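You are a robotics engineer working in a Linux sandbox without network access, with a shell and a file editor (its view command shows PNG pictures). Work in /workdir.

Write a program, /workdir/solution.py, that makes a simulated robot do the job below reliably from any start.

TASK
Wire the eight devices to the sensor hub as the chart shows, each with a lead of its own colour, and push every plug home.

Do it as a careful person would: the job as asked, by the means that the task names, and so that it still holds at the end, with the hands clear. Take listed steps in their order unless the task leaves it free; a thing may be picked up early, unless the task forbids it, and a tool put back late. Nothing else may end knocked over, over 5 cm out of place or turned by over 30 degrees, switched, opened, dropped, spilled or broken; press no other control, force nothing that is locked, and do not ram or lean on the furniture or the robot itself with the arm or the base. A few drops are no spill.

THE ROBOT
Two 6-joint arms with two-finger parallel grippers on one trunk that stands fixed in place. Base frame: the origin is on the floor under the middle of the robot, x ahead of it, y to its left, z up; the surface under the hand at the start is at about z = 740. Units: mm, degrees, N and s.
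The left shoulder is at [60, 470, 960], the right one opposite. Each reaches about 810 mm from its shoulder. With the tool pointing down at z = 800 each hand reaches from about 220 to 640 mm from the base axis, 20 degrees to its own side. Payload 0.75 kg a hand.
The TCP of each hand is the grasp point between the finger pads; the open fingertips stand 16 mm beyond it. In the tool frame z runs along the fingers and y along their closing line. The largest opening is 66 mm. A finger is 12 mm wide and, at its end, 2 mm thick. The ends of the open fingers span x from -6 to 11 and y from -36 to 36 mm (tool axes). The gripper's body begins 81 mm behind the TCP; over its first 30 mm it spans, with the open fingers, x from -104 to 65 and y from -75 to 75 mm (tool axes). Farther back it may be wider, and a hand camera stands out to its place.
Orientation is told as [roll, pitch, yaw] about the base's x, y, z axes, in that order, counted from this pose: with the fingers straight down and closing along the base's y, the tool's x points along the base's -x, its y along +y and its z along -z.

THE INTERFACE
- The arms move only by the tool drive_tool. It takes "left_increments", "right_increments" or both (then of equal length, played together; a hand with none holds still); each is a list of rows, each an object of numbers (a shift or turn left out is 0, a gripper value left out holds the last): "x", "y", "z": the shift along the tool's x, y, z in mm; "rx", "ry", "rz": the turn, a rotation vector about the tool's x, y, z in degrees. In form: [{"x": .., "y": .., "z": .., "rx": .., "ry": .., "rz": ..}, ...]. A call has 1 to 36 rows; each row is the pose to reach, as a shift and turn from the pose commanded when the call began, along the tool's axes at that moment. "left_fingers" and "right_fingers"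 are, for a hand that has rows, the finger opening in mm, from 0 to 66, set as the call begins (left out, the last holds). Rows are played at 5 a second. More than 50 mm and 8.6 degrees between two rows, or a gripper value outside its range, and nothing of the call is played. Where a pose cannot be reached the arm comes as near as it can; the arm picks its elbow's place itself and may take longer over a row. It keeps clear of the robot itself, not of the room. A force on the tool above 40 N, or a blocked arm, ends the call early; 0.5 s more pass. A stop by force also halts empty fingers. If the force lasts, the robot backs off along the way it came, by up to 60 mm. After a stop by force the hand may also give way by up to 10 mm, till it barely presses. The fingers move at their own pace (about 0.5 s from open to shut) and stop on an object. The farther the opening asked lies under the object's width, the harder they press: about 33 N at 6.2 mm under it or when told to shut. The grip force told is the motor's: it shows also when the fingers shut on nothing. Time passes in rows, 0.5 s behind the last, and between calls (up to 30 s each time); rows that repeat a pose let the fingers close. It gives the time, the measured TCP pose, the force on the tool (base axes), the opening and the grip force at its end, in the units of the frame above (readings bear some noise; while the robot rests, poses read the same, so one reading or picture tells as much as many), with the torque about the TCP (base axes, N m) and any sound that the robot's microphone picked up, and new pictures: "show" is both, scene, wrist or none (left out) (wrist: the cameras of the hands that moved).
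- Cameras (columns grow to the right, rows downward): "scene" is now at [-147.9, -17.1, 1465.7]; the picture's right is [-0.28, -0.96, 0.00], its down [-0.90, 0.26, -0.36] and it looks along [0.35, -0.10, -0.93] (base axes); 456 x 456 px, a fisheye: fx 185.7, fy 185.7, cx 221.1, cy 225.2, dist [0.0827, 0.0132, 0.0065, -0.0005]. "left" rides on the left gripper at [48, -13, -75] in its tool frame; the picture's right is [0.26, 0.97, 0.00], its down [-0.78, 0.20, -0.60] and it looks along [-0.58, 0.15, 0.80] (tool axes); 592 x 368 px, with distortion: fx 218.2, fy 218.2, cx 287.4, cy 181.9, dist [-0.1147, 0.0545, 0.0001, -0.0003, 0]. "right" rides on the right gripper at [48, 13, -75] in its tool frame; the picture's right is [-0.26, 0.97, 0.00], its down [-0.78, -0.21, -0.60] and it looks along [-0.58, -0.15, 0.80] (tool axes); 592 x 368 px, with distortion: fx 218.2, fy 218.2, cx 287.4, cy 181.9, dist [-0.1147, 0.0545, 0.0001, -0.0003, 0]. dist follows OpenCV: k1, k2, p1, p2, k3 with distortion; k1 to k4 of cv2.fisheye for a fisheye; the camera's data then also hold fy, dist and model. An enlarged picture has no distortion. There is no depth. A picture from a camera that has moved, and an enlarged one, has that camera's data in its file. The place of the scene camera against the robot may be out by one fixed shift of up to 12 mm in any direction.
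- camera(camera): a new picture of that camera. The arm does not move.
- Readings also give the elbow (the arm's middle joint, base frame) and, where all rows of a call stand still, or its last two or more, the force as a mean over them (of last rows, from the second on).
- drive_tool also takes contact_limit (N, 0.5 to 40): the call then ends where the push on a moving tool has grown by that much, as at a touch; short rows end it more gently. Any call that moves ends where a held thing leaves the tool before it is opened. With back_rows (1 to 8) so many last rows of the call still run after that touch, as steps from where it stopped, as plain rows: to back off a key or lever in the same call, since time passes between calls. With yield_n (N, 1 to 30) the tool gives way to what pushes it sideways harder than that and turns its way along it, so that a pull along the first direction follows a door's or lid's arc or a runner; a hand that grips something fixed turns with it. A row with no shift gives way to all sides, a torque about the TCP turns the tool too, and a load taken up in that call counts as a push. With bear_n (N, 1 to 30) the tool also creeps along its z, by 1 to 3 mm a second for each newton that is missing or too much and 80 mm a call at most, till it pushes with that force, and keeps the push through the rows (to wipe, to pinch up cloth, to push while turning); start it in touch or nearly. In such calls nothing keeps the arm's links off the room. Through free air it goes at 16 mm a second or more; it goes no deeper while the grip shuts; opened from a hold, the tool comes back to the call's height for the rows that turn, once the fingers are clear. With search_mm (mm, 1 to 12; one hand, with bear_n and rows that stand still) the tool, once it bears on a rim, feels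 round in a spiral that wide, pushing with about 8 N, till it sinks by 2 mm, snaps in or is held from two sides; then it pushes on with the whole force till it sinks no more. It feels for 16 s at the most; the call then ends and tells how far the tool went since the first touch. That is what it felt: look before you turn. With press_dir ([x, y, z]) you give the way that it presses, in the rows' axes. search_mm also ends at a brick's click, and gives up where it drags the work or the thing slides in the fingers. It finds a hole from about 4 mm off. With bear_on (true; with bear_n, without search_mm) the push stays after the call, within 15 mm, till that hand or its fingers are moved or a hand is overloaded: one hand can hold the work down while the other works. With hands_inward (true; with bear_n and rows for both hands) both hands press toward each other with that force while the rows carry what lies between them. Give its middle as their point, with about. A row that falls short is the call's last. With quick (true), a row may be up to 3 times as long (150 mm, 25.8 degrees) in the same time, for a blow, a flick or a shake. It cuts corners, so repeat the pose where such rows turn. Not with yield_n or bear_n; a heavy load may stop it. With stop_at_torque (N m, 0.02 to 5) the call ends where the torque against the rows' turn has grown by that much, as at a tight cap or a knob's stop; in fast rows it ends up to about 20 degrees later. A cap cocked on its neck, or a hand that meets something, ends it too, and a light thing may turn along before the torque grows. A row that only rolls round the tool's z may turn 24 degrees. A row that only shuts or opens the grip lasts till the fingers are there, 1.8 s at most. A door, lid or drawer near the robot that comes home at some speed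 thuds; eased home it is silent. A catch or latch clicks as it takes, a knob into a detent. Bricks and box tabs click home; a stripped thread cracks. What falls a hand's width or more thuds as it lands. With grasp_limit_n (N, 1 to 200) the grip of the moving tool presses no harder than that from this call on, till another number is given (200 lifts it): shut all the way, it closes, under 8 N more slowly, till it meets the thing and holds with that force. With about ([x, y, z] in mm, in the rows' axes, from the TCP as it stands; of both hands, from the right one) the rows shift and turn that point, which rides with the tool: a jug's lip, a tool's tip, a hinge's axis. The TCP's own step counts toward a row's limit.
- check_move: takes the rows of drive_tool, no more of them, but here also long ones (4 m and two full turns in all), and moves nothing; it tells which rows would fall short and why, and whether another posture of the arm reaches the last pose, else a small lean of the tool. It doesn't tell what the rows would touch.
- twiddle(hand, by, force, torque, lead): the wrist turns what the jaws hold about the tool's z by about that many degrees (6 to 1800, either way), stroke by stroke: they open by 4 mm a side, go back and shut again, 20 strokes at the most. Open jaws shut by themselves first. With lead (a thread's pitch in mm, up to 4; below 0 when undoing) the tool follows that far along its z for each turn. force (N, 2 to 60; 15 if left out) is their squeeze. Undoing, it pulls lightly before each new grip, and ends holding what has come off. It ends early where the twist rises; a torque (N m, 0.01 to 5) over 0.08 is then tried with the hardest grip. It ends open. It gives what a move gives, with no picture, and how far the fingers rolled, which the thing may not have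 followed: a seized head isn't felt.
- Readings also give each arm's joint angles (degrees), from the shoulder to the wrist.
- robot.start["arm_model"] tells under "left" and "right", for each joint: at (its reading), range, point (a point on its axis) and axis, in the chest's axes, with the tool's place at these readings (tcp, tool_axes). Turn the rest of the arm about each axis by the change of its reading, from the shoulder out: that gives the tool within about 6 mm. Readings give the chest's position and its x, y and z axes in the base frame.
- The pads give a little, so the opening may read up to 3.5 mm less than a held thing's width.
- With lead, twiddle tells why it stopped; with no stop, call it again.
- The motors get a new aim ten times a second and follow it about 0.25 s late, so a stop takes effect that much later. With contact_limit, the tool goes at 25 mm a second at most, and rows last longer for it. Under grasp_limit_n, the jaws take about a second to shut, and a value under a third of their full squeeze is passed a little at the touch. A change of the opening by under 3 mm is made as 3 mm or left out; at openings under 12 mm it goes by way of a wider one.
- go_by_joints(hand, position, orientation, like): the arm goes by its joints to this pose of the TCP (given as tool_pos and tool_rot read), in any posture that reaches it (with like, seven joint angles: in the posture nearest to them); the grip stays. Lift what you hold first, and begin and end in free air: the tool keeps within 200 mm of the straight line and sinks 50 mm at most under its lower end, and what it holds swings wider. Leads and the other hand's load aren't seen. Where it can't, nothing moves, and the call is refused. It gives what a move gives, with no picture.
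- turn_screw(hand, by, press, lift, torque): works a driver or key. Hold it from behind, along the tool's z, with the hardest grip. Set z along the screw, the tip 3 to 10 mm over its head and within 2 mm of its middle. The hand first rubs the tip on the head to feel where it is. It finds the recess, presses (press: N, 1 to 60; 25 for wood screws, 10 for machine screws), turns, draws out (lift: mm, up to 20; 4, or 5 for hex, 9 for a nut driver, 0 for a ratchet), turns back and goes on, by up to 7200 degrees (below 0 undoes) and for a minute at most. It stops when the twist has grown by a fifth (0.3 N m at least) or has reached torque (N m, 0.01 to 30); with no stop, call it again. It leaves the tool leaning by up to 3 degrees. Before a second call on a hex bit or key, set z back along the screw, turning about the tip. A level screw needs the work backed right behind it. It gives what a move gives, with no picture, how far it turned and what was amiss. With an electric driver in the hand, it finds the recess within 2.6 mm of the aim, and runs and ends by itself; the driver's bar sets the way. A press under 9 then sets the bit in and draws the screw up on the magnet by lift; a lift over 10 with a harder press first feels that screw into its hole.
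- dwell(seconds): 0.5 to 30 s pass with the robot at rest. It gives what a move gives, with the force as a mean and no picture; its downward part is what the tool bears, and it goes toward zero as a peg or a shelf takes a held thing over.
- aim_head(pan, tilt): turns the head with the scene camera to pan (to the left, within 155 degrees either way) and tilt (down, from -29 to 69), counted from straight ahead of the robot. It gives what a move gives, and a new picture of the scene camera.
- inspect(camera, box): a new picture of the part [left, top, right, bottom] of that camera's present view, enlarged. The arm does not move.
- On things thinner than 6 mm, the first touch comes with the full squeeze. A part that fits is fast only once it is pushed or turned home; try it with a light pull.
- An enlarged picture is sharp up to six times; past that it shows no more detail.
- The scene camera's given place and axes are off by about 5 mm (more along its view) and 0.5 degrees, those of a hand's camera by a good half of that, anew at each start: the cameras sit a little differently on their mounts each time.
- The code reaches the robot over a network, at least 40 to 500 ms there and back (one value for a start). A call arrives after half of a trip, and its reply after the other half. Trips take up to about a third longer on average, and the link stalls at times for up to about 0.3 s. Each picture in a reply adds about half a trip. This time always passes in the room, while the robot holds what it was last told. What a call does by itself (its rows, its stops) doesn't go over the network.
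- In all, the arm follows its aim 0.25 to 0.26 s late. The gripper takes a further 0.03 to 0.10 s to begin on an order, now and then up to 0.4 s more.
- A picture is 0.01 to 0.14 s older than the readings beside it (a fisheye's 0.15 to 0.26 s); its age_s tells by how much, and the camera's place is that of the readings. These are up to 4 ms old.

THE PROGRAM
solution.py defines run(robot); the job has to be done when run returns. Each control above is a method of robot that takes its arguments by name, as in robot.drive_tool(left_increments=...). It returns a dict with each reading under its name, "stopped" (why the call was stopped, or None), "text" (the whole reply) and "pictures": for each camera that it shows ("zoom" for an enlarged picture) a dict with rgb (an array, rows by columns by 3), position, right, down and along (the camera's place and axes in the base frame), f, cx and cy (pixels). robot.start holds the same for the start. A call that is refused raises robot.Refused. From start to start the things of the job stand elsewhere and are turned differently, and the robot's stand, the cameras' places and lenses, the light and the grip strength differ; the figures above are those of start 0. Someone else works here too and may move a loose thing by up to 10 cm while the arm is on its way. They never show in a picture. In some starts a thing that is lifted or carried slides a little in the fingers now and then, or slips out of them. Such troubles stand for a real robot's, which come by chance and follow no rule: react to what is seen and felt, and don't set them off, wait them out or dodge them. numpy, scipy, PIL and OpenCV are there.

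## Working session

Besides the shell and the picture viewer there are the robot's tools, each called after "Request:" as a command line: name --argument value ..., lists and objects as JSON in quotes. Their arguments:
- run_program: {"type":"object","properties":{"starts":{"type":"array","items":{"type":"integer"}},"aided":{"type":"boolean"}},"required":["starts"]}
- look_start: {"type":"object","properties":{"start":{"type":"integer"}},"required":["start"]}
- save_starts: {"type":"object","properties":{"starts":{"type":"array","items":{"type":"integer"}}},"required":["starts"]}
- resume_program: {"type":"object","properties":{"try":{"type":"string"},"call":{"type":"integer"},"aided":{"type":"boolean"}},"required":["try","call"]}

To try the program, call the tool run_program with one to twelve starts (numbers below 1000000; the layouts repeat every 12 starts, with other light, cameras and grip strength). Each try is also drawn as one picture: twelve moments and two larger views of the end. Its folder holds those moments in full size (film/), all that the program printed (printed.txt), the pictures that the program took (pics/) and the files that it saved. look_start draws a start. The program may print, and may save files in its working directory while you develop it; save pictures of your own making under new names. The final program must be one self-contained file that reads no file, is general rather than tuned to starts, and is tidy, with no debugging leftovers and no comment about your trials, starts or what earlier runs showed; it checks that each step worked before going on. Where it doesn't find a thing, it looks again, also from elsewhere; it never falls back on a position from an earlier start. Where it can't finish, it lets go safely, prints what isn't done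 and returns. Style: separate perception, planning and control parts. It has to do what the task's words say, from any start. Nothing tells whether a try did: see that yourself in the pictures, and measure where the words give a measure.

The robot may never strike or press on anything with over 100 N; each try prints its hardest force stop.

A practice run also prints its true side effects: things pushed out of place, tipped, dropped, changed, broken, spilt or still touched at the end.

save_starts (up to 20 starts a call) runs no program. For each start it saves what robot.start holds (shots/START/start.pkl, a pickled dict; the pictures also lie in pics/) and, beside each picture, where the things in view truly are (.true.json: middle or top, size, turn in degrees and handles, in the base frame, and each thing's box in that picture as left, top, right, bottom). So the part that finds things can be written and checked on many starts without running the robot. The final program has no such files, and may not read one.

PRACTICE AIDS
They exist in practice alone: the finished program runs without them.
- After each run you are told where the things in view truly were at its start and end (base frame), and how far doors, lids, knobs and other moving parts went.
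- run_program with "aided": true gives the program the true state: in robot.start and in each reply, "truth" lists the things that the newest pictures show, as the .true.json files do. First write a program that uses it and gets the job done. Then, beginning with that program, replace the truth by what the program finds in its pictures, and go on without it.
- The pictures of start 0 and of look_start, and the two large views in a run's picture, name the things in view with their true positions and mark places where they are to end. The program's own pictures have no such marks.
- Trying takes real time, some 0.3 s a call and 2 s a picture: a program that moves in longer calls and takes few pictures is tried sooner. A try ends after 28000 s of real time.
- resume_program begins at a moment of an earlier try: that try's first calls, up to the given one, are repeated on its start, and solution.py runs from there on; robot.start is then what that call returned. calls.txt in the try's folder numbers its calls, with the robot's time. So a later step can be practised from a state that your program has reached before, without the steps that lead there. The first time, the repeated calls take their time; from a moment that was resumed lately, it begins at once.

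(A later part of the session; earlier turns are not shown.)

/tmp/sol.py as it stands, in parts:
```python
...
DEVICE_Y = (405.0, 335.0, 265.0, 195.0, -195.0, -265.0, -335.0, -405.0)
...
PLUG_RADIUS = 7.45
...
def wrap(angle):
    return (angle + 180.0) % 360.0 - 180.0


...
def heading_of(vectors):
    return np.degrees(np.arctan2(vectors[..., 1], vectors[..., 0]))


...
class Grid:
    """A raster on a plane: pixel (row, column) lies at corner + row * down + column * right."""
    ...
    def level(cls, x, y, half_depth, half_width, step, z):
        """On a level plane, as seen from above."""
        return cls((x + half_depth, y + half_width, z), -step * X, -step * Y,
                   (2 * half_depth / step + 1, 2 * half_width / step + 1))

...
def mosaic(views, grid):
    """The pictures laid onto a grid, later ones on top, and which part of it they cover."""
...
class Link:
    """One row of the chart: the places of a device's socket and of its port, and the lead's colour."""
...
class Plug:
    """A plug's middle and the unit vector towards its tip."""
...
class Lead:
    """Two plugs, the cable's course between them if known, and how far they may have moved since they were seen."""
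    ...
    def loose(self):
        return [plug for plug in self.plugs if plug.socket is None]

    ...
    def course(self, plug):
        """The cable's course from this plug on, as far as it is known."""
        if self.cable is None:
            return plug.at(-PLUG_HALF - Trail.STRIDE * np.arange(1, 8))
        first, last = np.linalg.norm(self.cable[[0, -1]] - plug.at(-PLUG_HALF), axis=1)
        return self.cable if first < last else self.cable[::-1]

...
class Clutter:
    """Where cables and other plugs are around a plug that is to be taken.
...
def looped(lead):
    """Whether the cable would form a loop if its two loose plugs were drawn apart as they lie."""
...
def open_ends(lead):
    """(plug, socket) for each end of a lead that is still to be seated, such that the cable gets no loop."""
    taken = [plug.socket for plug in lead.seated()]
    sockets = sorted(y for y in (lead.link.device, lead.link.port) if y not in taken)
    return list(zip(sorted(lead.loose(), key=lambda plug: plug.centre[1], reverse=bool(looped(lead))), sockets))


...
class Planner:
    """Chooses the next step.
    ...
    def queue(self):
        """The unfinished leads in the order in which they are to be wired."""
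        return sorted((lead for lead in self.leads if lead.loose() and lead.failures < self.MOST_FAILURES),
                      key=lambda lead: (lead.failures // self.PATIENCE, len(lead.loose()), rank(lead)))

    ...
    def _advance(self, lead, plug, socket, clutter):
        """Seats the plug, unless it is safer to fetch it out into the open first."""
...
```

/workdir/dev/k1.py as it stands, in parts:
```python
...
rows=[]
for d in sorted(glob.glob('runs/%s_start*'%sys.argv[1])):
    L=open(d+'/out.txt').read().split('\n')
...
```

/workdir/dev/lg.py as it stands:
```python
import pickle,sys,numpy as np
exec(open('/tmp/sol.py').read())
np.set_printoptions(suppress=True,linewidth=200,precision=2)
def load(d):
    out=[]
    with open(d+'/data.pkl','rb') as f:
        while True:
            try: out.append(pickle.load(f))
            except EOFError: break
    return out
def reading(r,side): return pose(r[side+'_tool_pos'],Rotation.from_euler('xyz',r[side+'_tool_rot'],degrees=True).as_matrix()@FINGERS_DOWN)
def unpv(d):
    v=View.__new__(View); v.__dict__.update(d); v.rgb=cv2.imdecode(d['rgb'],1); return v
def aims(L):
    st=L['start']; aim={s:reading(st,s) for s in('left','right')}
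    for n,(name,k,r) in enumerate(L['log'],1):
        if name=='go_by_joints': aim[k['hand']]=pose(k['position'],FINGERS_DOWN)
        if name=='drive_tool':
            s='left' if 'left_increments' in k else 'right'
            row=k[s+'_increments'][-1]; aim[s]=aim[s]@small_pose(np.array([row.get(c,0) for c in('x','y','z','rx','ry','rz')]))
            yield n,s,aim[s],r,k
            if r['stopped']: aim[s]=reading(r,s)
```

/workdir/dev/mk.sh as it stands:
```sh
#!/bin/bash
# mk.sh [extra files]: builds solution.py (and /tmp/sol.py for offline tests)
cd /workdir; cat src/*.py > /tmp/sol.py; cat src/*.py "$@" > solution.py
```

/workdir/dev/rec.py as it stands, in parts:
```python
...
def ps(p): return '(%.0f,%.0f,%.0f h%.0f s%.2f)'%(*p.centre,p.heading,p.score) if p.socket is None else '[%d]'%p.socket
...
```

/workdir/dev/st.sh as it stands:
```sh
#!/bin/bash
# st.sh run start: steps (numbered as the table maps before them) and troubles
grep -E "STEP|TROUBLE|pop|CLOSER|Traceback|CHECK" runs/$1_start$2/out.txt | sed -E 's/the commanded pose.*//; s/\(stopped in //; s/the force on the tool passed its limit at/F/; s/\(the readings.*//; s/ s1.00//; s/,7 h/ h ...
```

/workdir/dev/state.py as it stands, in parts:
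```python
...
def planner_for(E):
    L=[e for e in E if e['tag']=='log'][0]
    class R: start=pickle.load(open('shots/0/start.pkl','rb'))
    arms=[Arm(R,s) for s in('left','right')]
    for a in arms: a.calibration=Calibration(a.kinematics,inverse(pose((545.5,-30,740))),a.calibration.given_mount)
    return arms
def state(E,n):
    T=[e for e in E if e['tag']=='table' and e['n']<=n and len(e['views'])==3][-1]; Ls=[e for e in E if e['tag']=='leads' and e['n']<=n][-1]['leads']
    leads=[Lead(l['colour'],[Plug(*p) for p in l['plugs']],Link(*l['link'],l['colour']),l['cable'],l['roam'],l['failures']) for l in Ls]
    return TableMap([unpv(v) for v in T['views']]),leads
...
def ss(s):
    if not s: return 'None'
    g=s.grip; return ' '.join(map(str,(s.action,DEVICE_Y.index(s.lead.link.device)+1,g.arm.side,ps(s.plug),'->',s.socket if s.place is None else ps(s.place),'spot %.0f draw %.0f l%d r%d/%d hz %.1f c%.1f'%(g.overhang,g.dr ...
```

View /tmp/m1.png

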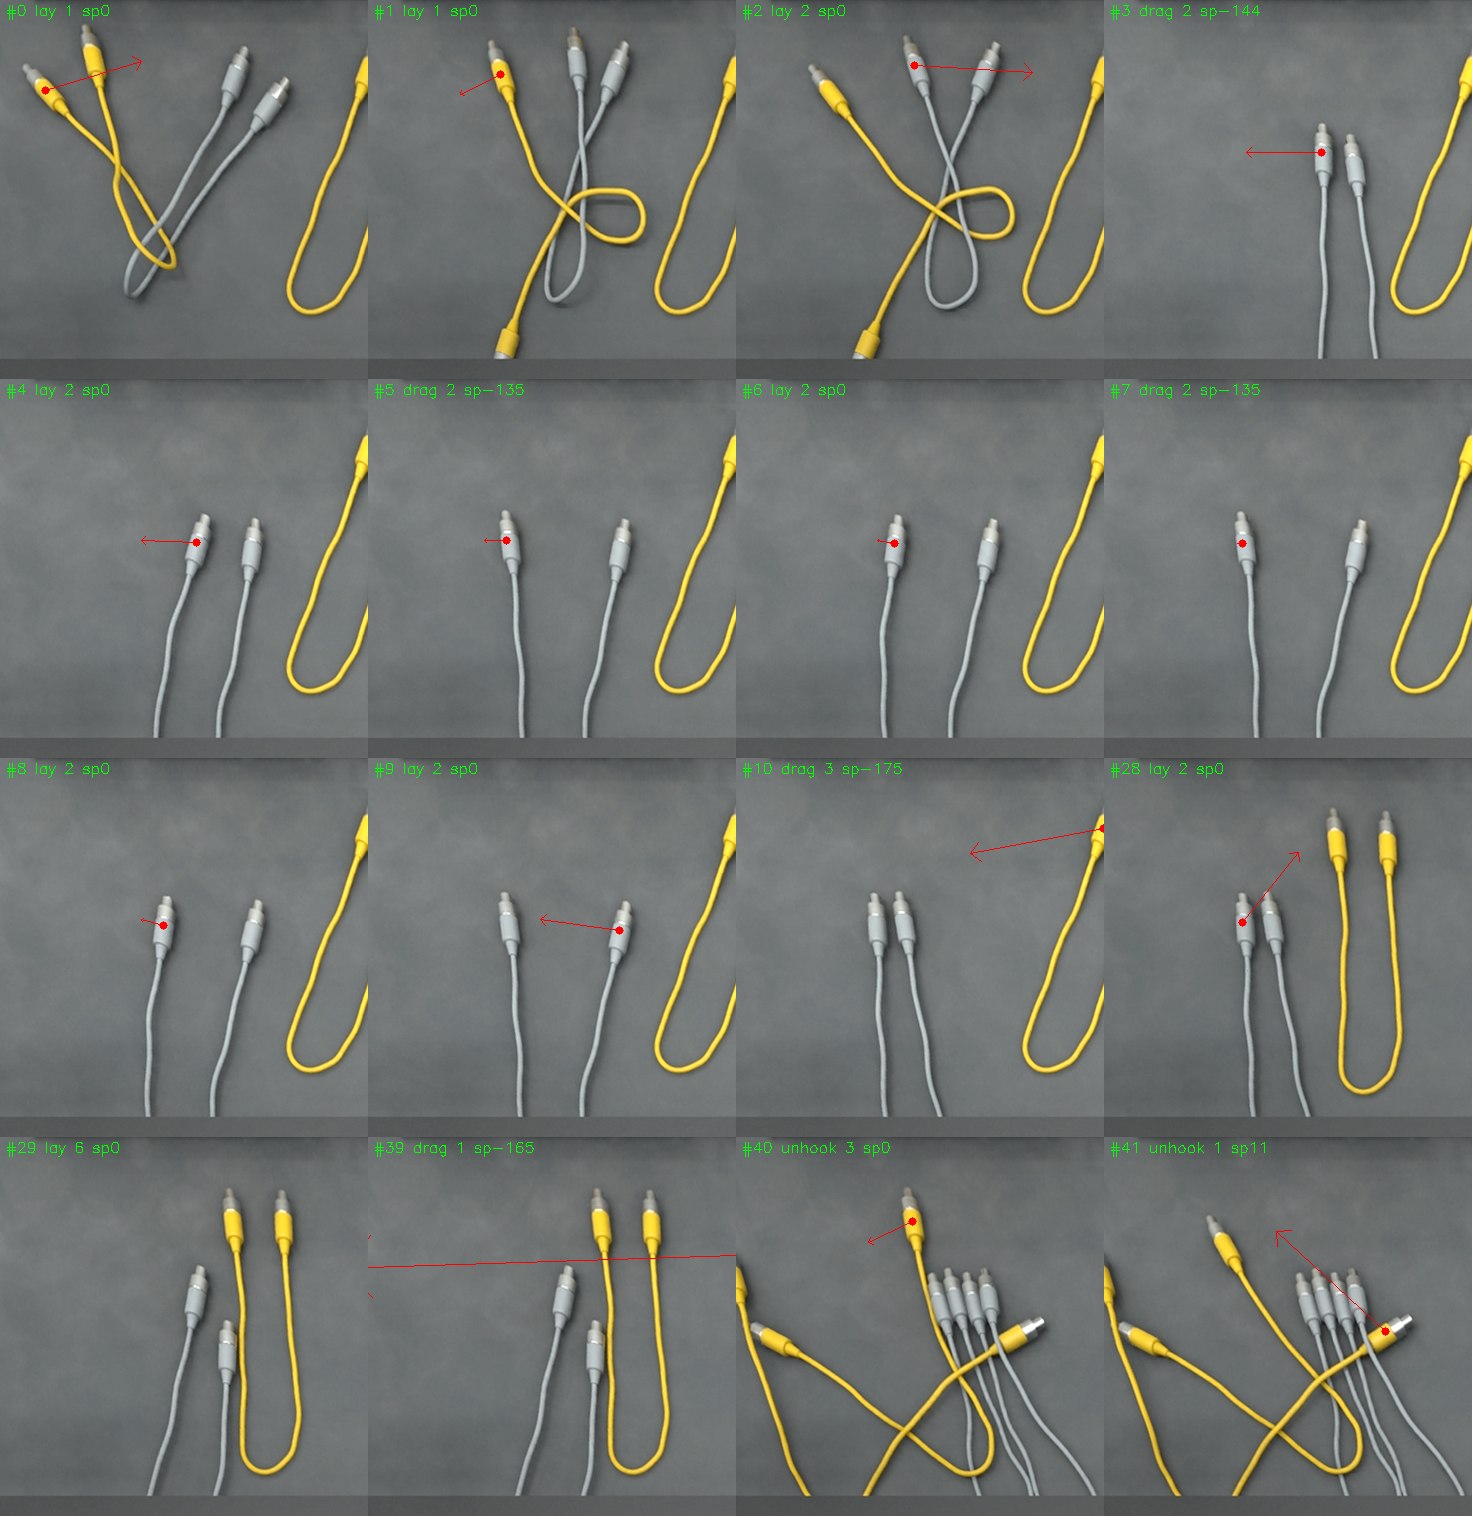

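View /tmp/m2.png

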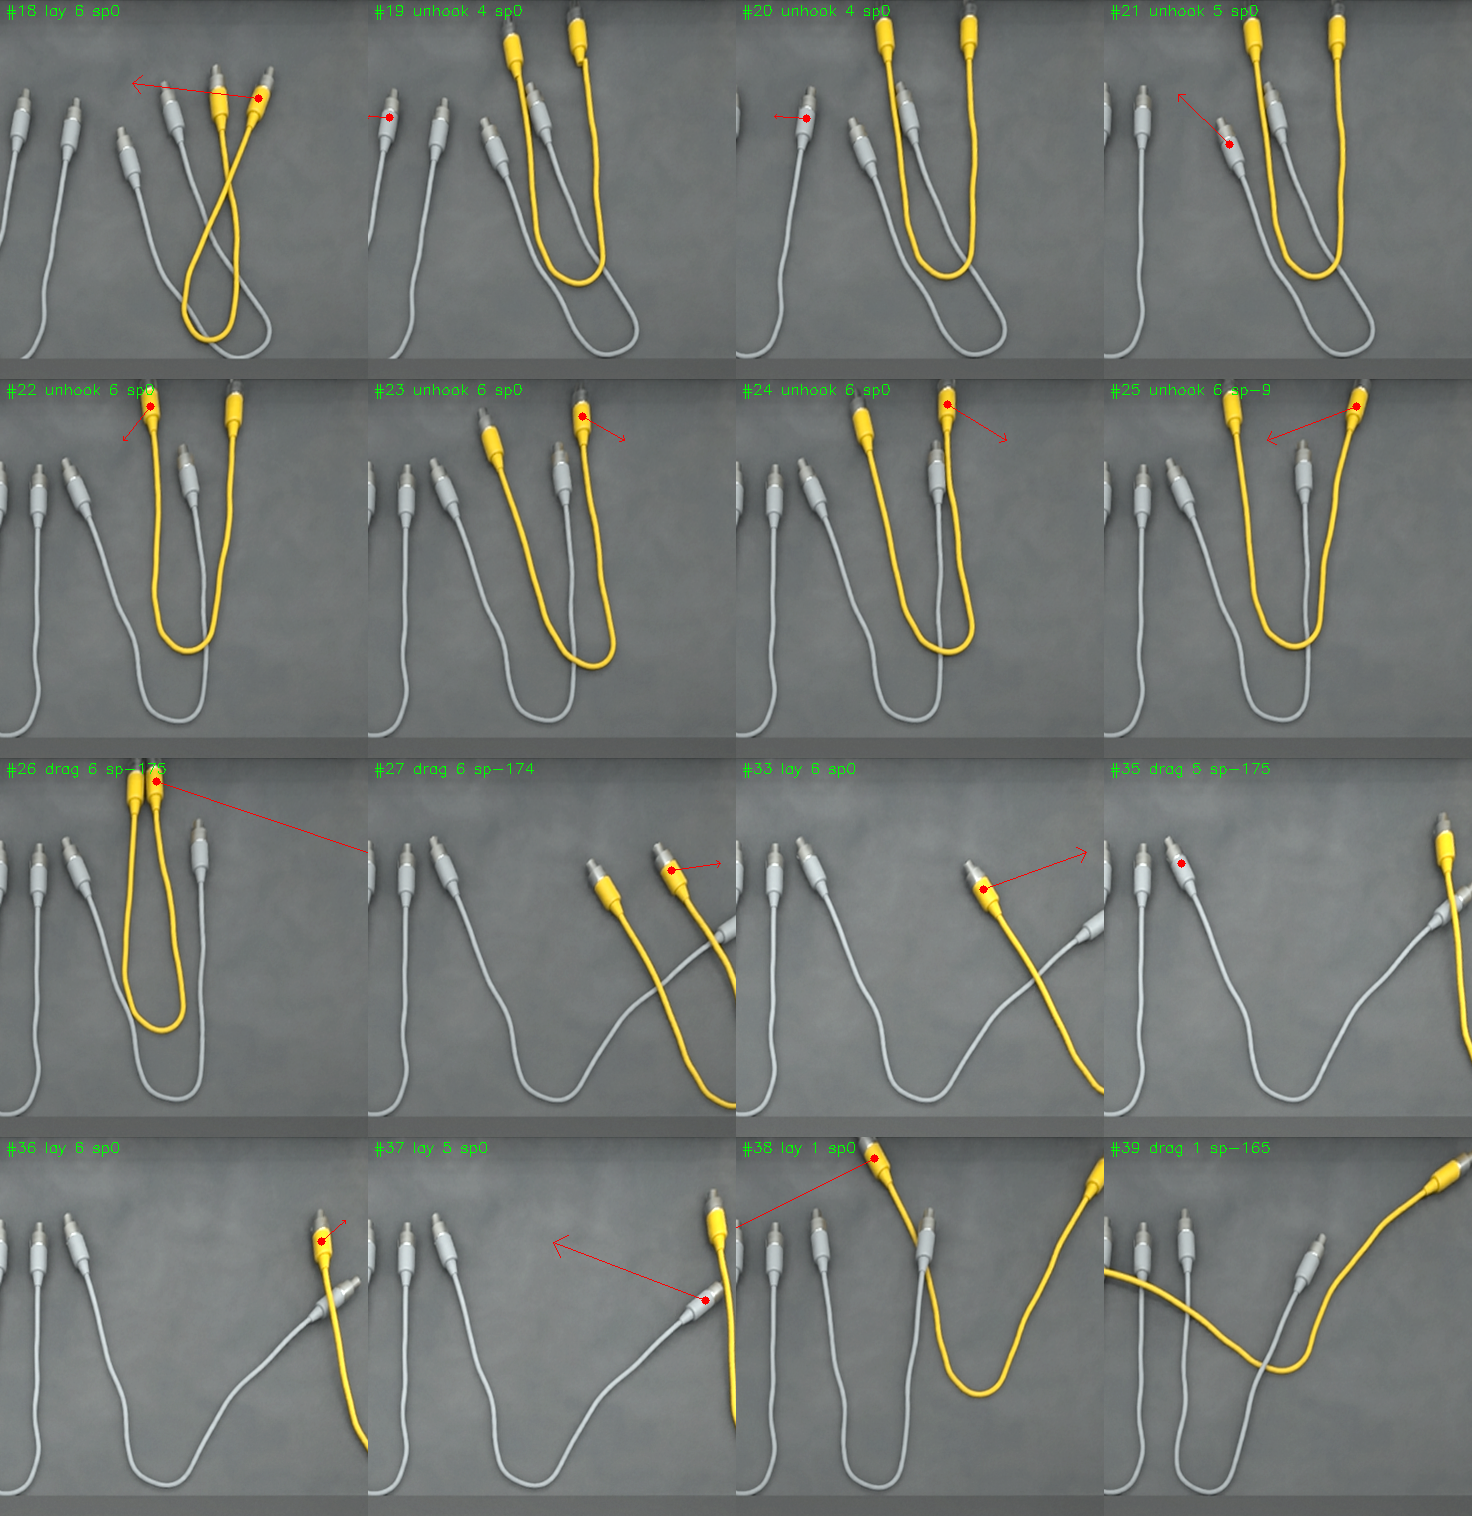

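```bash
cd /workdir; python - <<'E'
exec(open('dev/lg.py').read())
ims=[]
for d,ns in (('runs/028_start70',(742,769)),('runs/027_start58',None)):
    E=[e for e in load(d) if e['tag']=='table' and len(e['views'])==3]
    if ns is None:
        S=[l for l in open(d+'/out.txt') if 'STEP seat 1 ' in l]; print(S[0]); n=int(S[0].split()[0]); ns=(n,[e['n'] for e in E if e['n']>n][0])
    for n in ns:
        e=[e for e in E if e['n']<=n][-1]
        g=Grid.level(-175,200,185,330,0.9,PLUG_RADIUS)
        im=mosaic([unpv(v) for v in e['views']],g)[0]
        ims.append(np.clip(255*(im/min(255,np.percentile(im,99.7)))**0.8,0,255).astype(np.uint8)[...,::-1].copy())
cv2.imwrite('/tmp/m.png',np.vstack([np.hstack(ims[:2]),np.hstack(ims[2:])]))
E
sed -n '/^742 /,/^769 /p' runs/028_start70/out.txt | cut -c1-170 | head -40
```

```text
742 1149s leads 1:(-108,436,7 h9 s0.84) (-106,455,7 h1 s0.84) | 8:(-86,-480,7 h8 s0.77) (-88,-462,7 h1 s0.83)
742 1149s STEP seat 1 left (-108,436,7 h9 s0.84) -> 90.0 spot 0 draw 0 lean 16 roll 0/-23 hazard 1.3 cost 3.2
743 1155s     move [-127.98  430.2    73.89] miss [-1.25 -0.26 -0.53] F [-5.8  0.4  3.5] trim [-0.28 -0.11 -0.48] j4 24
744 1155s   fit [ 0.13 -0.56 -0.67] [ 0.27 -2.02 -0.22] z 6.8 score 0.76
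745 1157s     move [-117.62  431.57   37.36] miss [ 0.76 -0.95 -0.73] F [-6.5 -0.3  3.9] trim [-0.19  0.06 -0.63] j4 17
746 1158s     move [-115.43  431.83   29.67] miss [ 0.61 -0.77 -2.09] F [-5.7  0.8  4.9] trim [-0.19  0.06 -0.63] j4 16
747 1159s     move [-114.34  431.96   25.83] miss [ 0.03 -0.65 -1.21] F [-6.2  1.4  3.9] trim [-0.19  0.06 -0.63] j4 16
748 1160s     move [-113.24  432.09   21.98] miss [ 0.45 -1.55 -0.93] F [-6.5  1.5  4.3] trim [-0.19  0.06 -0.63] j4 15
749 1161s     move [-112.15  432.22   18.14] miss [ 0.85 -1.28 -0.36] F [-6.3  1.5  4.5] trim [-0.19  0.06 -0.63] j4 14
750 1162s     move [-111.6   432.28   16.21] miss [ 0.9  -1.19 -1.38] F [-9.8  1.6 11. ] trim [-0.19  0.06 -0.63] j4 14
751 1163s   width 13.2 33.2
752 1165s     move [-132.24  429.85   88.69] miss [-0.27  0.4  -1.39] F [ 6.9 -1.3 -6.1] trim [-0.19  0.06 -0.63] j4 26
753 1170s     move [-48.31  94.22  51.94] miss [-2.11 -0.55  2.28] F [-10.5   7.2   3.2] trim [-0.07 -0.26 -0.33] j4 29
754 1170s   fit [ 0.32 -0.24 -0.4 ] [-0.    0.05  0.74] z 38.9 score 0.75
754 1170s   fit [ 0.54 -0.28 -0.62] [-0.    0.11  0.93] z 38.7 score 0.78
754 1170s   hole [0.59 0.19] tip [-13.6    1.85  -3.  ]
754 1170s   held dlean -0.7 [-0.39  0.98  0.71]
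755 1172s     move [-41.49  93.95  53.06] miss [ 0.37 -0.41  1.11] F [-7.5  5.9  2.6] trim [-0.07 -0.31 -0.37] j4 31
756 1173s     move [-37.49  93.95  53.06] miss [0.56 0.09 0.01] F [-10.1   6.6   2.5] trim [-0.1  -0.28 -0.43] j4 32
757 1175s     press 9 tip [ 5.85 90.93 42.08] F [-20.    5.7   2.2] lead 44
758 1176s     press 14 tip [ 6.94 91.27 42.17] F [-23.4   5.5   0.9] lead 64
759 1177s     press 17.5 tip [ 7.57 91.23 42.08] F [-27.8   5.2   0.4] lead 78
760 1178s     press 20 tip [10.21 91.27 42.79] F [-21.4  -0.1  -0.1] lead 81
761 1180s    ! ['heard: snap'] None
761 1180s     press 22.5 tip [11.91 91.49 43.13] F [-35.2  11.1   1.7] lead 82
765 1185s     move [-40.   121.12 116.43] miss [ 3.26 -1.97 -0.58] F [ 1.2 -2.3 -4. ] trim [-0.1  -0.28 -0.43] j4 39
765 1185s SEATED
769 1188s leads 1:[90] (-106,455,7 h1 s0.00) ? | 8:(-86,-480,7 h8 s0.76) (-88,-462,7 h1 s0.82)Traceback (most recent call last):
  File "<stdin>", line 6, in <module>
IndexError: list index out of range
```

View /tmp/m.png

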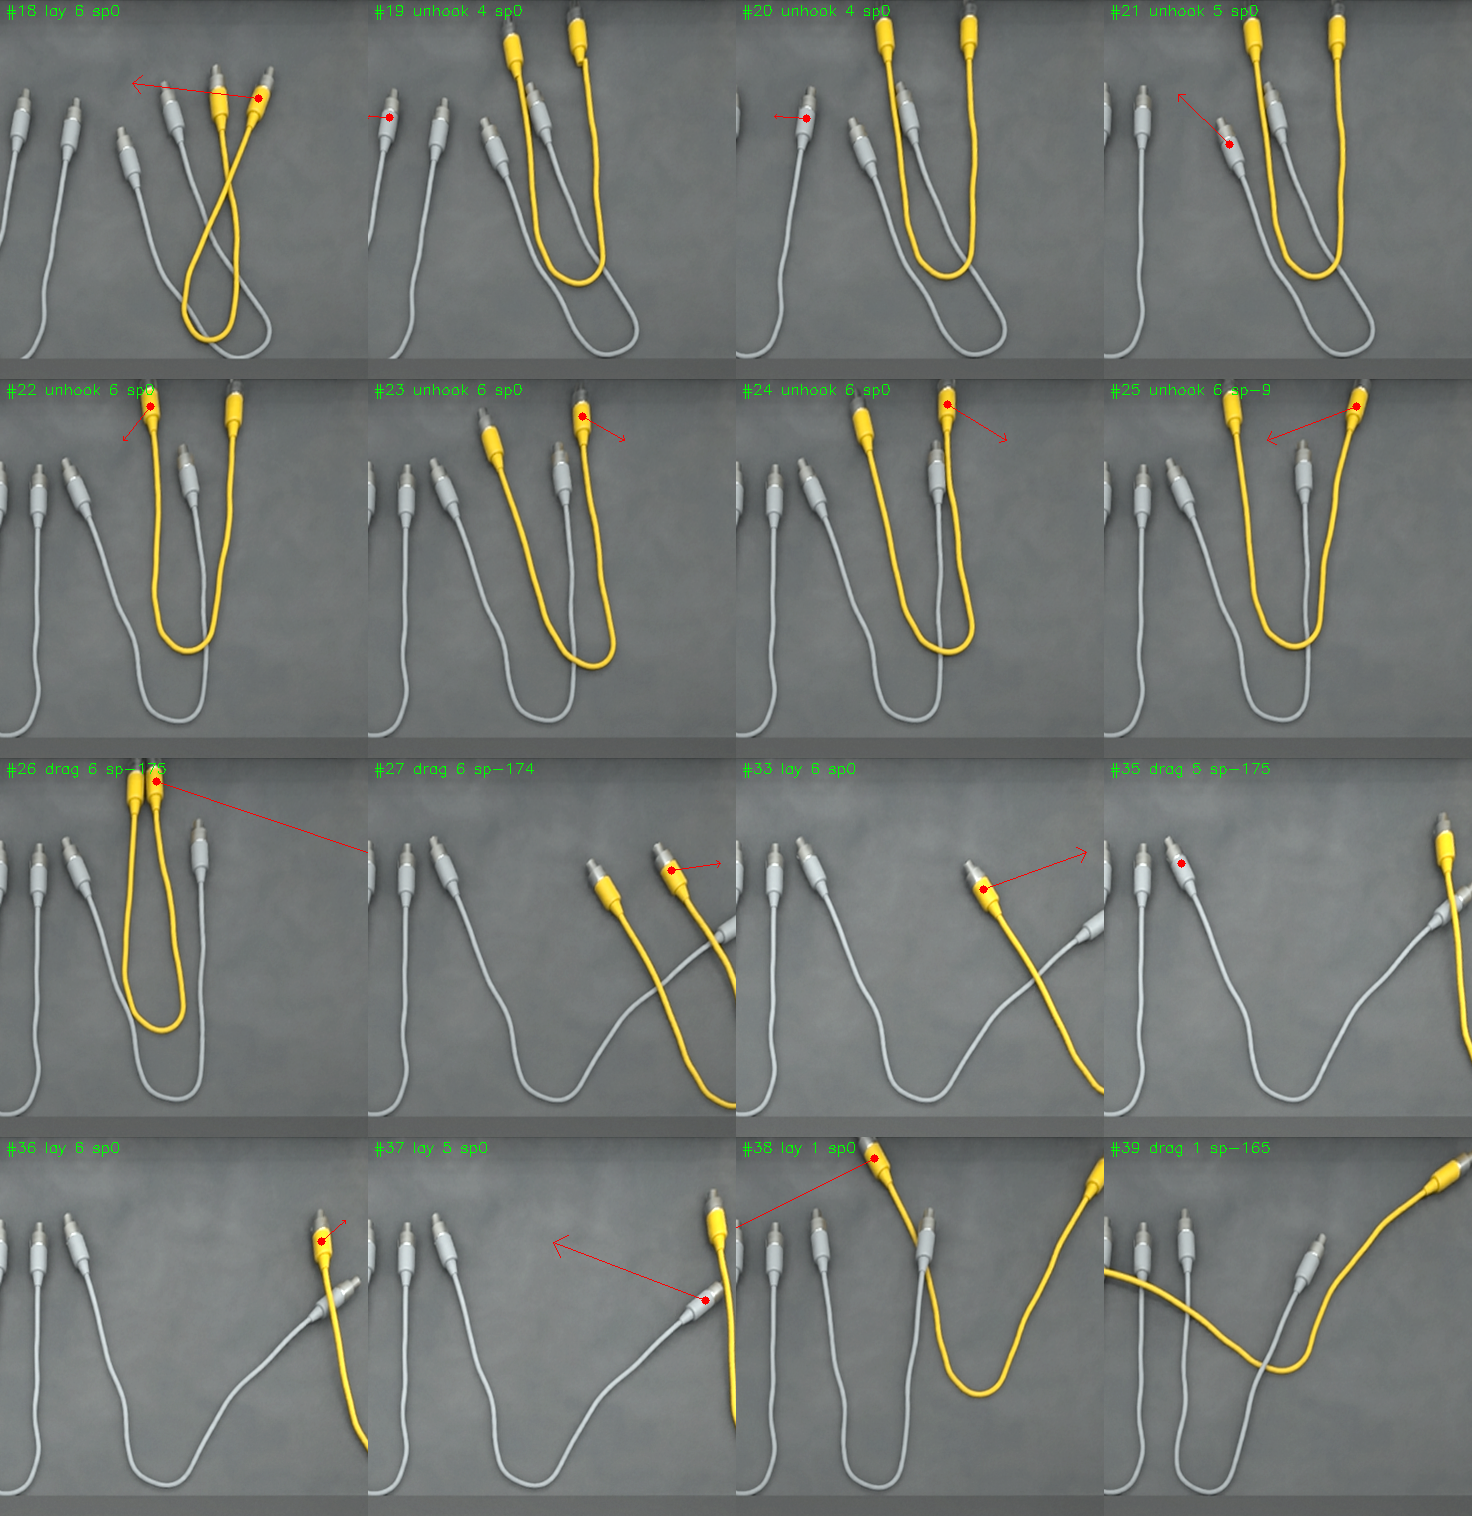

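```bash
cd /workdir; cat > dev/c1.py <<'E'
# c1.py RUN,START,N ... : maps at (or before) given calls; y-centre from env YC
exec(open('dev/lg.py').read())
import os
ims=[]; yc=float(os.environ.get('YC',200))
for a in sys.argv[1:]:
    r,s,*ns=a.split(','); d=f'runs/{r}_start{s}'
    E=[e for e in load(d) if e['tag']=='table' and len(e['views'])==3]
    for n in map(int,ns):
        e=[e for e in E if e['n']<=n][-1]
        g=Grid.level(-175,yc,185,330,0.9,PLUG_RADIUS)
        im=mosaic([unpv(v) for v in e['views']],g)[0]
        im=np.clip(255*(im/min(255,np.percentile(im,99.7)))**0.8,0,255).astype(np.uint8)[...,::-1].copy()
        cv2.putText(im,'%s %s call %d'%(r,s,e['n']),(5,15),0,.5,(0,255,0)); ims.append(im)
if len(ims)%2: ims.append(ims[0]*0)
cv2.imwrite('/tmp/m.png',np.vstack([np.hstack(ims[i:i+2]) for i in range(0,len(ims),2)]))
E
bash dev/st.sh 027 58 | grep -E " 1 [LR]" | head; python dev/c1.py 028,70,742,769 027,58,640,700
```

```text
#0 48 drag 1 L(-81,416 h21 s0.85) -> (-108,440 h14) spot -177 draw 0 l0 r0/0 hz 0.0 c0.0
```

View /tmp/m.png

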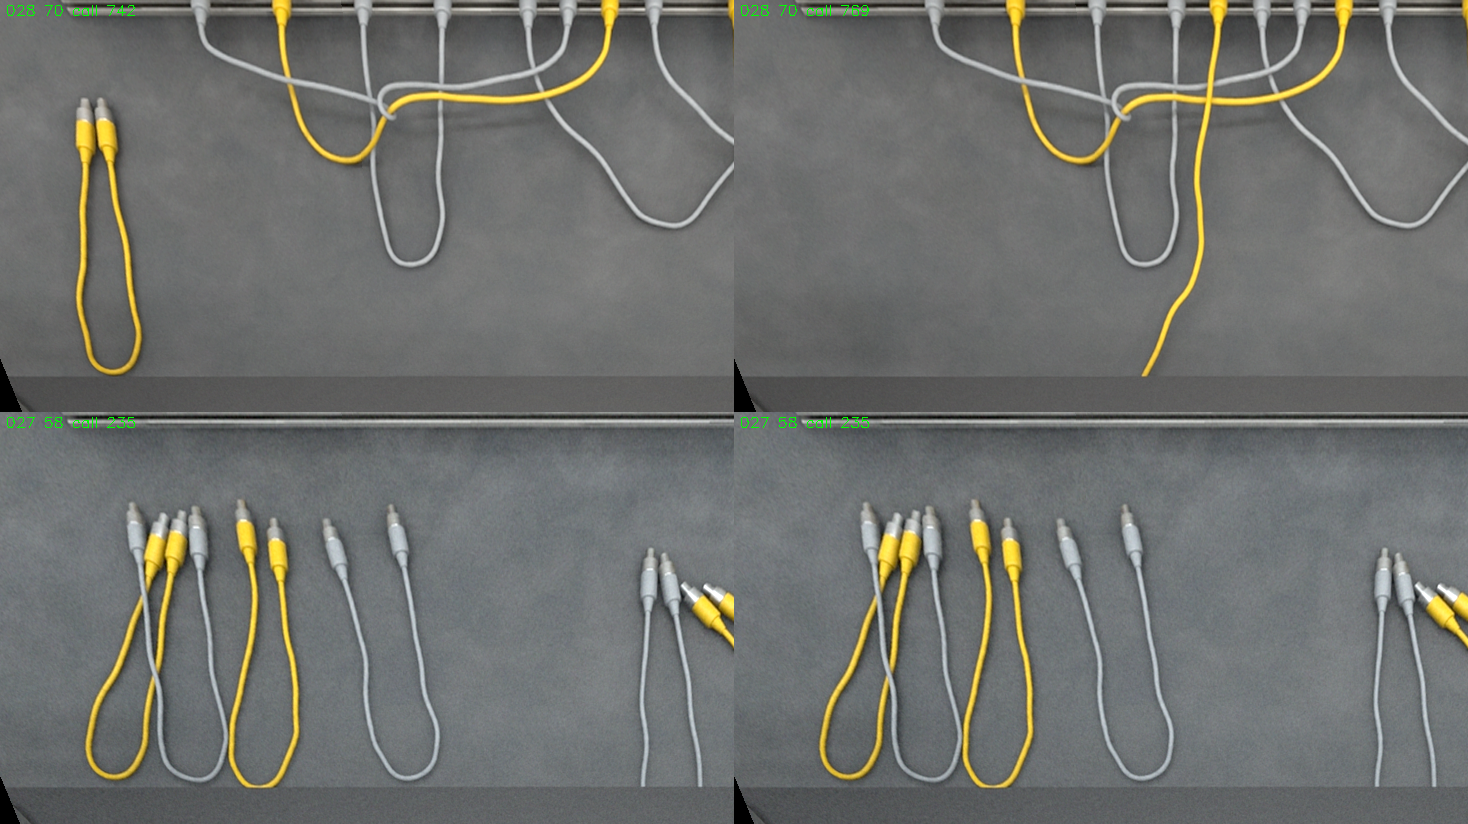

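```bash
cd /workdir; cat dev/state.py; sed -n '/^660 /,/^665 /p' runs/028_start70/out.txt | cut -c1-260 | head; cat dev/rec.py | head -90
```

```text
exec(open('dev/lg.py').read())
def planner_for(E):
    L=[e for e in E if e['tag']=='log'][0]
    class R: start=pickle.load(open('shots/0/start.pkl','rb'))
    arms=[Arm(R,s) for s in('left','right')]
    for a in arms: a.calibration=Calibration(a.kinematics,inverse(pose((545.5,-30,740))),a.calibration.given_mount)
    return arms
def state(E,n):
    T=[e for e in E if e['tag']=='table' and e['n']<=n and len(e['views'])==3][-1]; Ls=[e for e in E if e['tag']=='leads' and e['n']<=n][-1]['leads']
    leads=[Lead(l['colour'],[Plug(*p) for p in l['plugs']],Link(*l['link'],l['colour']),l['cable'],l['roam'],l['failures']) for l in Ls]
    return TableMap([unpv(v) for v in T['views']]),leads
def ps(p): return '(%.0f,%.0f,%.0f h%.0f p%.0f s%.2f)'%(*p.centre,p.heading,p.pitch,p.score) if p.socket is None else '[%d]'%p.socket
def ss(s):
    if not s: return 'None'
    g=s.grip; return ' '.join(map(str,(s.action,DEVICE_Y.index(s.lead.link.device)+1,g.arm.side,ps(s.plug),'->',s.socket if s.place is None else ps(s.place),'spot %.0f draw %.0f l%d r%d/%d hz %.1f c%.1f'%(g.overhang,g.draw,g.lean,g.roll,g.socket_roll,g.hazard,g.cost))))
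660 1026s     move [ -54.   -334.7   116.96] miss [ 0.81  2.27 -1.14] F [ 9.5  2.  -4.3] trim [-0.11 -0.42 -0.24] j4 26
660 1026s SEATED
664 1028s leads 1:(-108,436,7 h9 s0.84) (-106,455,7 h1 s0.84) | 2:(-90,324,7 h2 s0.77) (-90,382,7 h8 s0.78) | 8:(-86,-480,7 h8 s0.76) (-88,-462,7 h1 s0.82)
664 1028s STEP seat 2 left (-90,382,7 h8 s0.78) -> 18.0 spot 0 draw 0 lean 28 roll 0/-29 hazard 0.0 cost 2.2
665 1036s     move [-124.45  376.73   70.03] miss [ 0.76 -1.34 -0.85] F [-6.   2.2  4. ] trim [-0.09 -0.07 -0.49] j4 18


import pickle, time, traceback, random
np.set_printoptions(suppress=True,linewidth=200,precision=2)
class Rec:
    def __init__(s,robot): s._r=robot; s.start=robot.start; s.Refused=robot.Refused; s.n=0; s.clock=0; s.last=robot.start; s.log=[]
    def __getattr__(s,n):
        f=getattr(s._r,n)
        def g(**k):
            r=f(**k); s.n+=1; s.clock=r.get('clock',s.clock)
            if 'left_tool_pos' in r: s.last=r
            s.log.append((n,k,{a:b for a,b in r.items() if a not in('pictures','arm_model')}))
            h=[l for l in r.get('text','').split('\n') if 'heard' in l]
            if h or r.get('stopped'): note('   !',h,r.get('stopped'))
            return r
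        return g
G={}
def note(*a):
    if 'out' not in G: G['out']=open('out.txt','w')
    print(G['robot'].n,'%.0fs'%G['robot'].clock,*a,file=G['out'],flush=True)
def keep(tag,**k):
    if 'data' not in G: G['data']=open('data.pkl','wb')
    pickle.dump(dict(tag=tag,n=G['robot'].n,**k),G['data']); G['data'].flush()
def pv(v): return dict(v.__dict__,rgb=cv2.imencode('.png',v.rgb)[1])
def pl(p): return (p.centre,p.axis,p.score,p.socket)
def ps(p): return '(%.0f,%.0f,%.0f h%.0f s%.2f)'%(*p.centre,p.heading,p.score) if p.socket is None else '[%d]'%p.socket
def pleads(L): return [dict(colour=l.colour,plugs=[pl(p) for p in l.plugs],link=l.link and (l.link.device,l.link.port),cable=l.cable,roam=l.roam,failures=l.failures) for l in L]
def hook(owner,name,before=None,after=None):
    d=owner if isinstance(owner,dict) else None; f=d[name] if d else getattr(owner,name)
    def g(*a,**k):
        if before: before(*a,**k)
        r=f(*a,**k)
        if after: after(r,*a,**k)
        return r
    if d: d[name]=g
    else: setattr(owner,name,g)
def _fit(r,v,g,up,sp): keep('fit',view=pv(v),guess=pl(g),up=up,spread=sp,result=pl(r),truth=G['robot'].last.get('truth')); note('  fit',r.centre-g.centre,np.degrees(r.axis-g.axis),'z %.1f score %.2f'%(r.centre[2],r.score))
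hook(globals(),'fit_plug',after=_fit)
hook(globals(),'find_hole',after=lambda r,v,y,p:note('  hole',r,'tip',p.at(27.5)-socket_point(y)))
hook(TableMap,'__init__',before=lambda s,views:keep('table',truth=[r.get('truth') for _,_,r in G['robot'].log[-3:]],views=[pv(v) for v in views],leads=pleads(G['job'].leads)))
def _leads(r,job,*a,**k):
    keep('leads',leads=pleads(job.leads))
    note('leads',' | '.join('%d:'%(DEVICE_Y.index(l.link.device)+1)+' '.join(map(ps,l.plugs))+(' ?' if l.cable is None else '') for l in sorted(job.leads,key=lambda l:-l.link.device) if l.loose()))
hook(Job,'track_leads',after=_leads); hook(Job,'find_leads',after=_leads); hook(Job,'look_closer',before=lambda j,y:note('CLOSER',y))
hook(Job,'__init__',before=lambda s,r:G.update(job=s))
hook(Hand,'calibrate',after=lambda r,h,*a:note('calibrated',[len(s[2]) for s in h.arm.calibration.sights],h.arm.calibration.values))
def _step(j,s):
    g=s.grip; note('STEP',s.action,DEVICE_Y.index(s.lead.link.device)+1,g.arm.side,ps(s.plug),'->',s.socket if s.place is None else ps(s.place),'spot %.0f draw %.0f lean %d roll %d/%d hazard %.1f cost %.1f'%(g.overhang*np.sign(g.spot[0,3]),g.draw,g.lean,g.roll,g.socket_roll,g.hazard,g.cost))
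hook(Job,'perform',before=_step)
hook(Hand,'approach',after=lambda r,h,p,*a:p.propped and note('  propped',p.pitch))
hook(Hand,'take',after=lambda r,h,*a:note('  width',h.arm.width,G['robot'].last[h.arm.side+'_grasp_force']))
hook(Planner,'standing_out',after=lambda r,p,t,l:r and note('OUT',[(q.socket,round(d,1)) for _,q,d in r]))
hook(Hand,'_sight',after=lambda r,h,*a:note('  held dlean %.1f'%(lean_for(h.held)-h.grip.lean),h.held.centre-h.grip.held().centre))
hook(Hand,'seat',after=lambda r,h,*a:note('SEATED'))
def _F(a): return np.array(G['robot'].last[a.side+'_ft_force'])
hook(Arm,'move',after=lambda r,a,*g,**k:note('    move',g[-1][:3,3],'miss',r,'F',_F(a),'trim',a.motors.trim[:3],'j4 %.0f'%a.joints[4]))
hook(Arm,'press',after=lambda r,a,st,pt:note('    press',st[-1][1],'tip',apply(a.tool,pt),'F',_F(a),'lead %.0f'%np.linalg.norm(a.aim[:3,3]-a.reading[:3,3])))
hook(Trouble,'__init__',before=lambda s,*a:note('TROUBLE',*a))
_run=run
def run(robot):
    G['robot']=robot=Rec(robot)
    try: _run(robot)
    except Exception: note(traceback.format_exc()); raise
    finally: keep('log',log=robot.log,start={k:v for k,v in robot.start.items() if k!='pictures'}); note('END')
```

```bash
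cd /workdir; bash dev/mk.sh dev/rec.py >/dev/null; python - <<'E'
exec(open('dev/state.py').read())
E=load('runs/028_start70'); T,L=state(E,664)
for l in L:
    if l.loose():
        print(l.link,[ps(p) for p in l.plugs],looped(l),[(ps(p),s) for p,s in open_ends(l)])
P=Planner(planner_for(E),L); l=P.queue()[0]
for plug,s in open_ends(l):
    print(ss(P._advance(l,plug,s,Clutter(T,L,plug))))
print(l.cable[::8,:2].round())
E
```

```text
the yellow lead from device 1 from the left to port 2 ['(-108,436,7 h9 p-0 s0.84)', '(-106,455,7 h1 p-0 s0.84)'] False [('(-108,436,7 h9 p-0 s0.84)', 90.0), ('(-106,455,7 h1 p-0 s0.84)', 405.0)]
the yellow lead from device 8 from the left to port 7 ['(-86,-480,7 h8 p-0 s0.76)', '(-88,-462,7 h1 p-0 s0.82)'] False [('(-86,-480,7 h8 p-0 s0.76)', -405.0), ('(-88,-462,7 h1 p-0 s0.82)', -90.0)]
the grey lead from device 2 from the left to port 4 ['(-90,324,7 h2 p-0 s0.77)', '(-90,382,7 h8 p-0 s0.78)'] True [('(-90,382,7 h8 p-0 s0.78)', 18.0), ('(-90,324,7 h2 p-0 s0.77)', 335.0)]
seat 2 left (-90,382,7 h8 p-0 s0.78) -> 18.0 spot 0 draw 0 l28 r0/-29 hz 0.0 c2.5
seat 2 left (-90,324,7 h2 p-0 s0.77) -> 335.0 spot 0 draw 0 l25 r0/0 hz 0.0 c0.0
[[-121.  377.]
 [-153.  373.]
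 [-185.  370.]
 [-217.  369.]
 [-248.  363.]
 [-280.  365.]
 [-307.  352.]
 [-312.  327.]
 [-284.  314.]
 [-252.  314.]
 [-220.  315.]
 [-189.  314.]
 [-157.  320.]
 [-125.  322.]]
```

```bash
cd /workdir; cat > dev/c2.py <<'E'
# how often does looped() disagree with a coarser version?
exec(open('dev/state.py').read())
import glob
def looped2(lead):
    right, left = sorted(lead.plugs, key=lambda plug: plug.centre[1])
    c=lead.course(right)
    headings = np.r_[180, heading_of(-right.axis), heading_of(c[4:]-c[:-4]), left.heading, 0]
    return wrap(np.diff(headings)).sum() > 0
tot=bad=0
for d in sorted(glob.glob('runs/%s_start*'%sys.argv[1])):
    out=[]
    for e in load(d):
        if e['tag']!='leads': continue
        for l in e['leads']:
            lead=Lead(l['colour'],[Plug(*p) for p in l['plugs']],Link(*l['link'],l['colour']),l['cable'],l['roam'],l['failures'])
            if len(lead.loose())==2 and lead.cable is not None:
                tot+=1
                if looped(lead)!=looped2(lead): bad+=1; out.append((e['n'],DEVICE_Y.index(lead.link.device)+1,int(looped(lead))))
    print(d,out)
print(tot,bad)
E
python dev/c2.py 028
```

```text
runs/028_start66 [(86, 4, 1), (86, 7, 1), (200, 4, 1), (363, 4, 1), (469, 2, 1), (525, 6, 1), (807, 2, 1)]
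runs/028_start67 [(48, 7, 1), (140, 7, 1), (210, 7, 1), (353, 7, 1), (441, 5, 1)]
runs/028_start68 [(386, 1, 1), (696, 1, 1)]
runs/028_start69 [(250, 1, 1)]
runs/028_start70 [(66, 5, 1), (100, 2, 1), (153, 7, 1), (664, 2, 1)]
runs/028_start71 [(210, 2, 1), (389, 2, 1), (407, 2, 1), (445, 2, 1), (483, 2, 1), (556, 2, 1), (613, 2, 1), (647, 2, 1), (794, 7, 1)]
runs/028_start72 [(122, 5, 1), (218, 3, 1), (364, 2, 1), (470, 7, 1), (836, 7, 1)]
runs/028_start73 [(464, 3, 1)]
runs/028_start74 [(134, 2, 1), (575, 2, 1), (649, 4, 1), (739, 4, 1), (739, 2, 1), (793, 4, 1)]
runs/028_start75 [(65, 7, 1), (83, 3, 1)]
runs/028_start76 [(186, 1, 1), (571, 3, 1), (589, 4, 1)]
runs/028_start77 [(237, 8, 1), (275, 6, 1), (331, 1, 1), (749, 4, 1), (768, 5, 0), (844, 4, 1)]
3996 51
```

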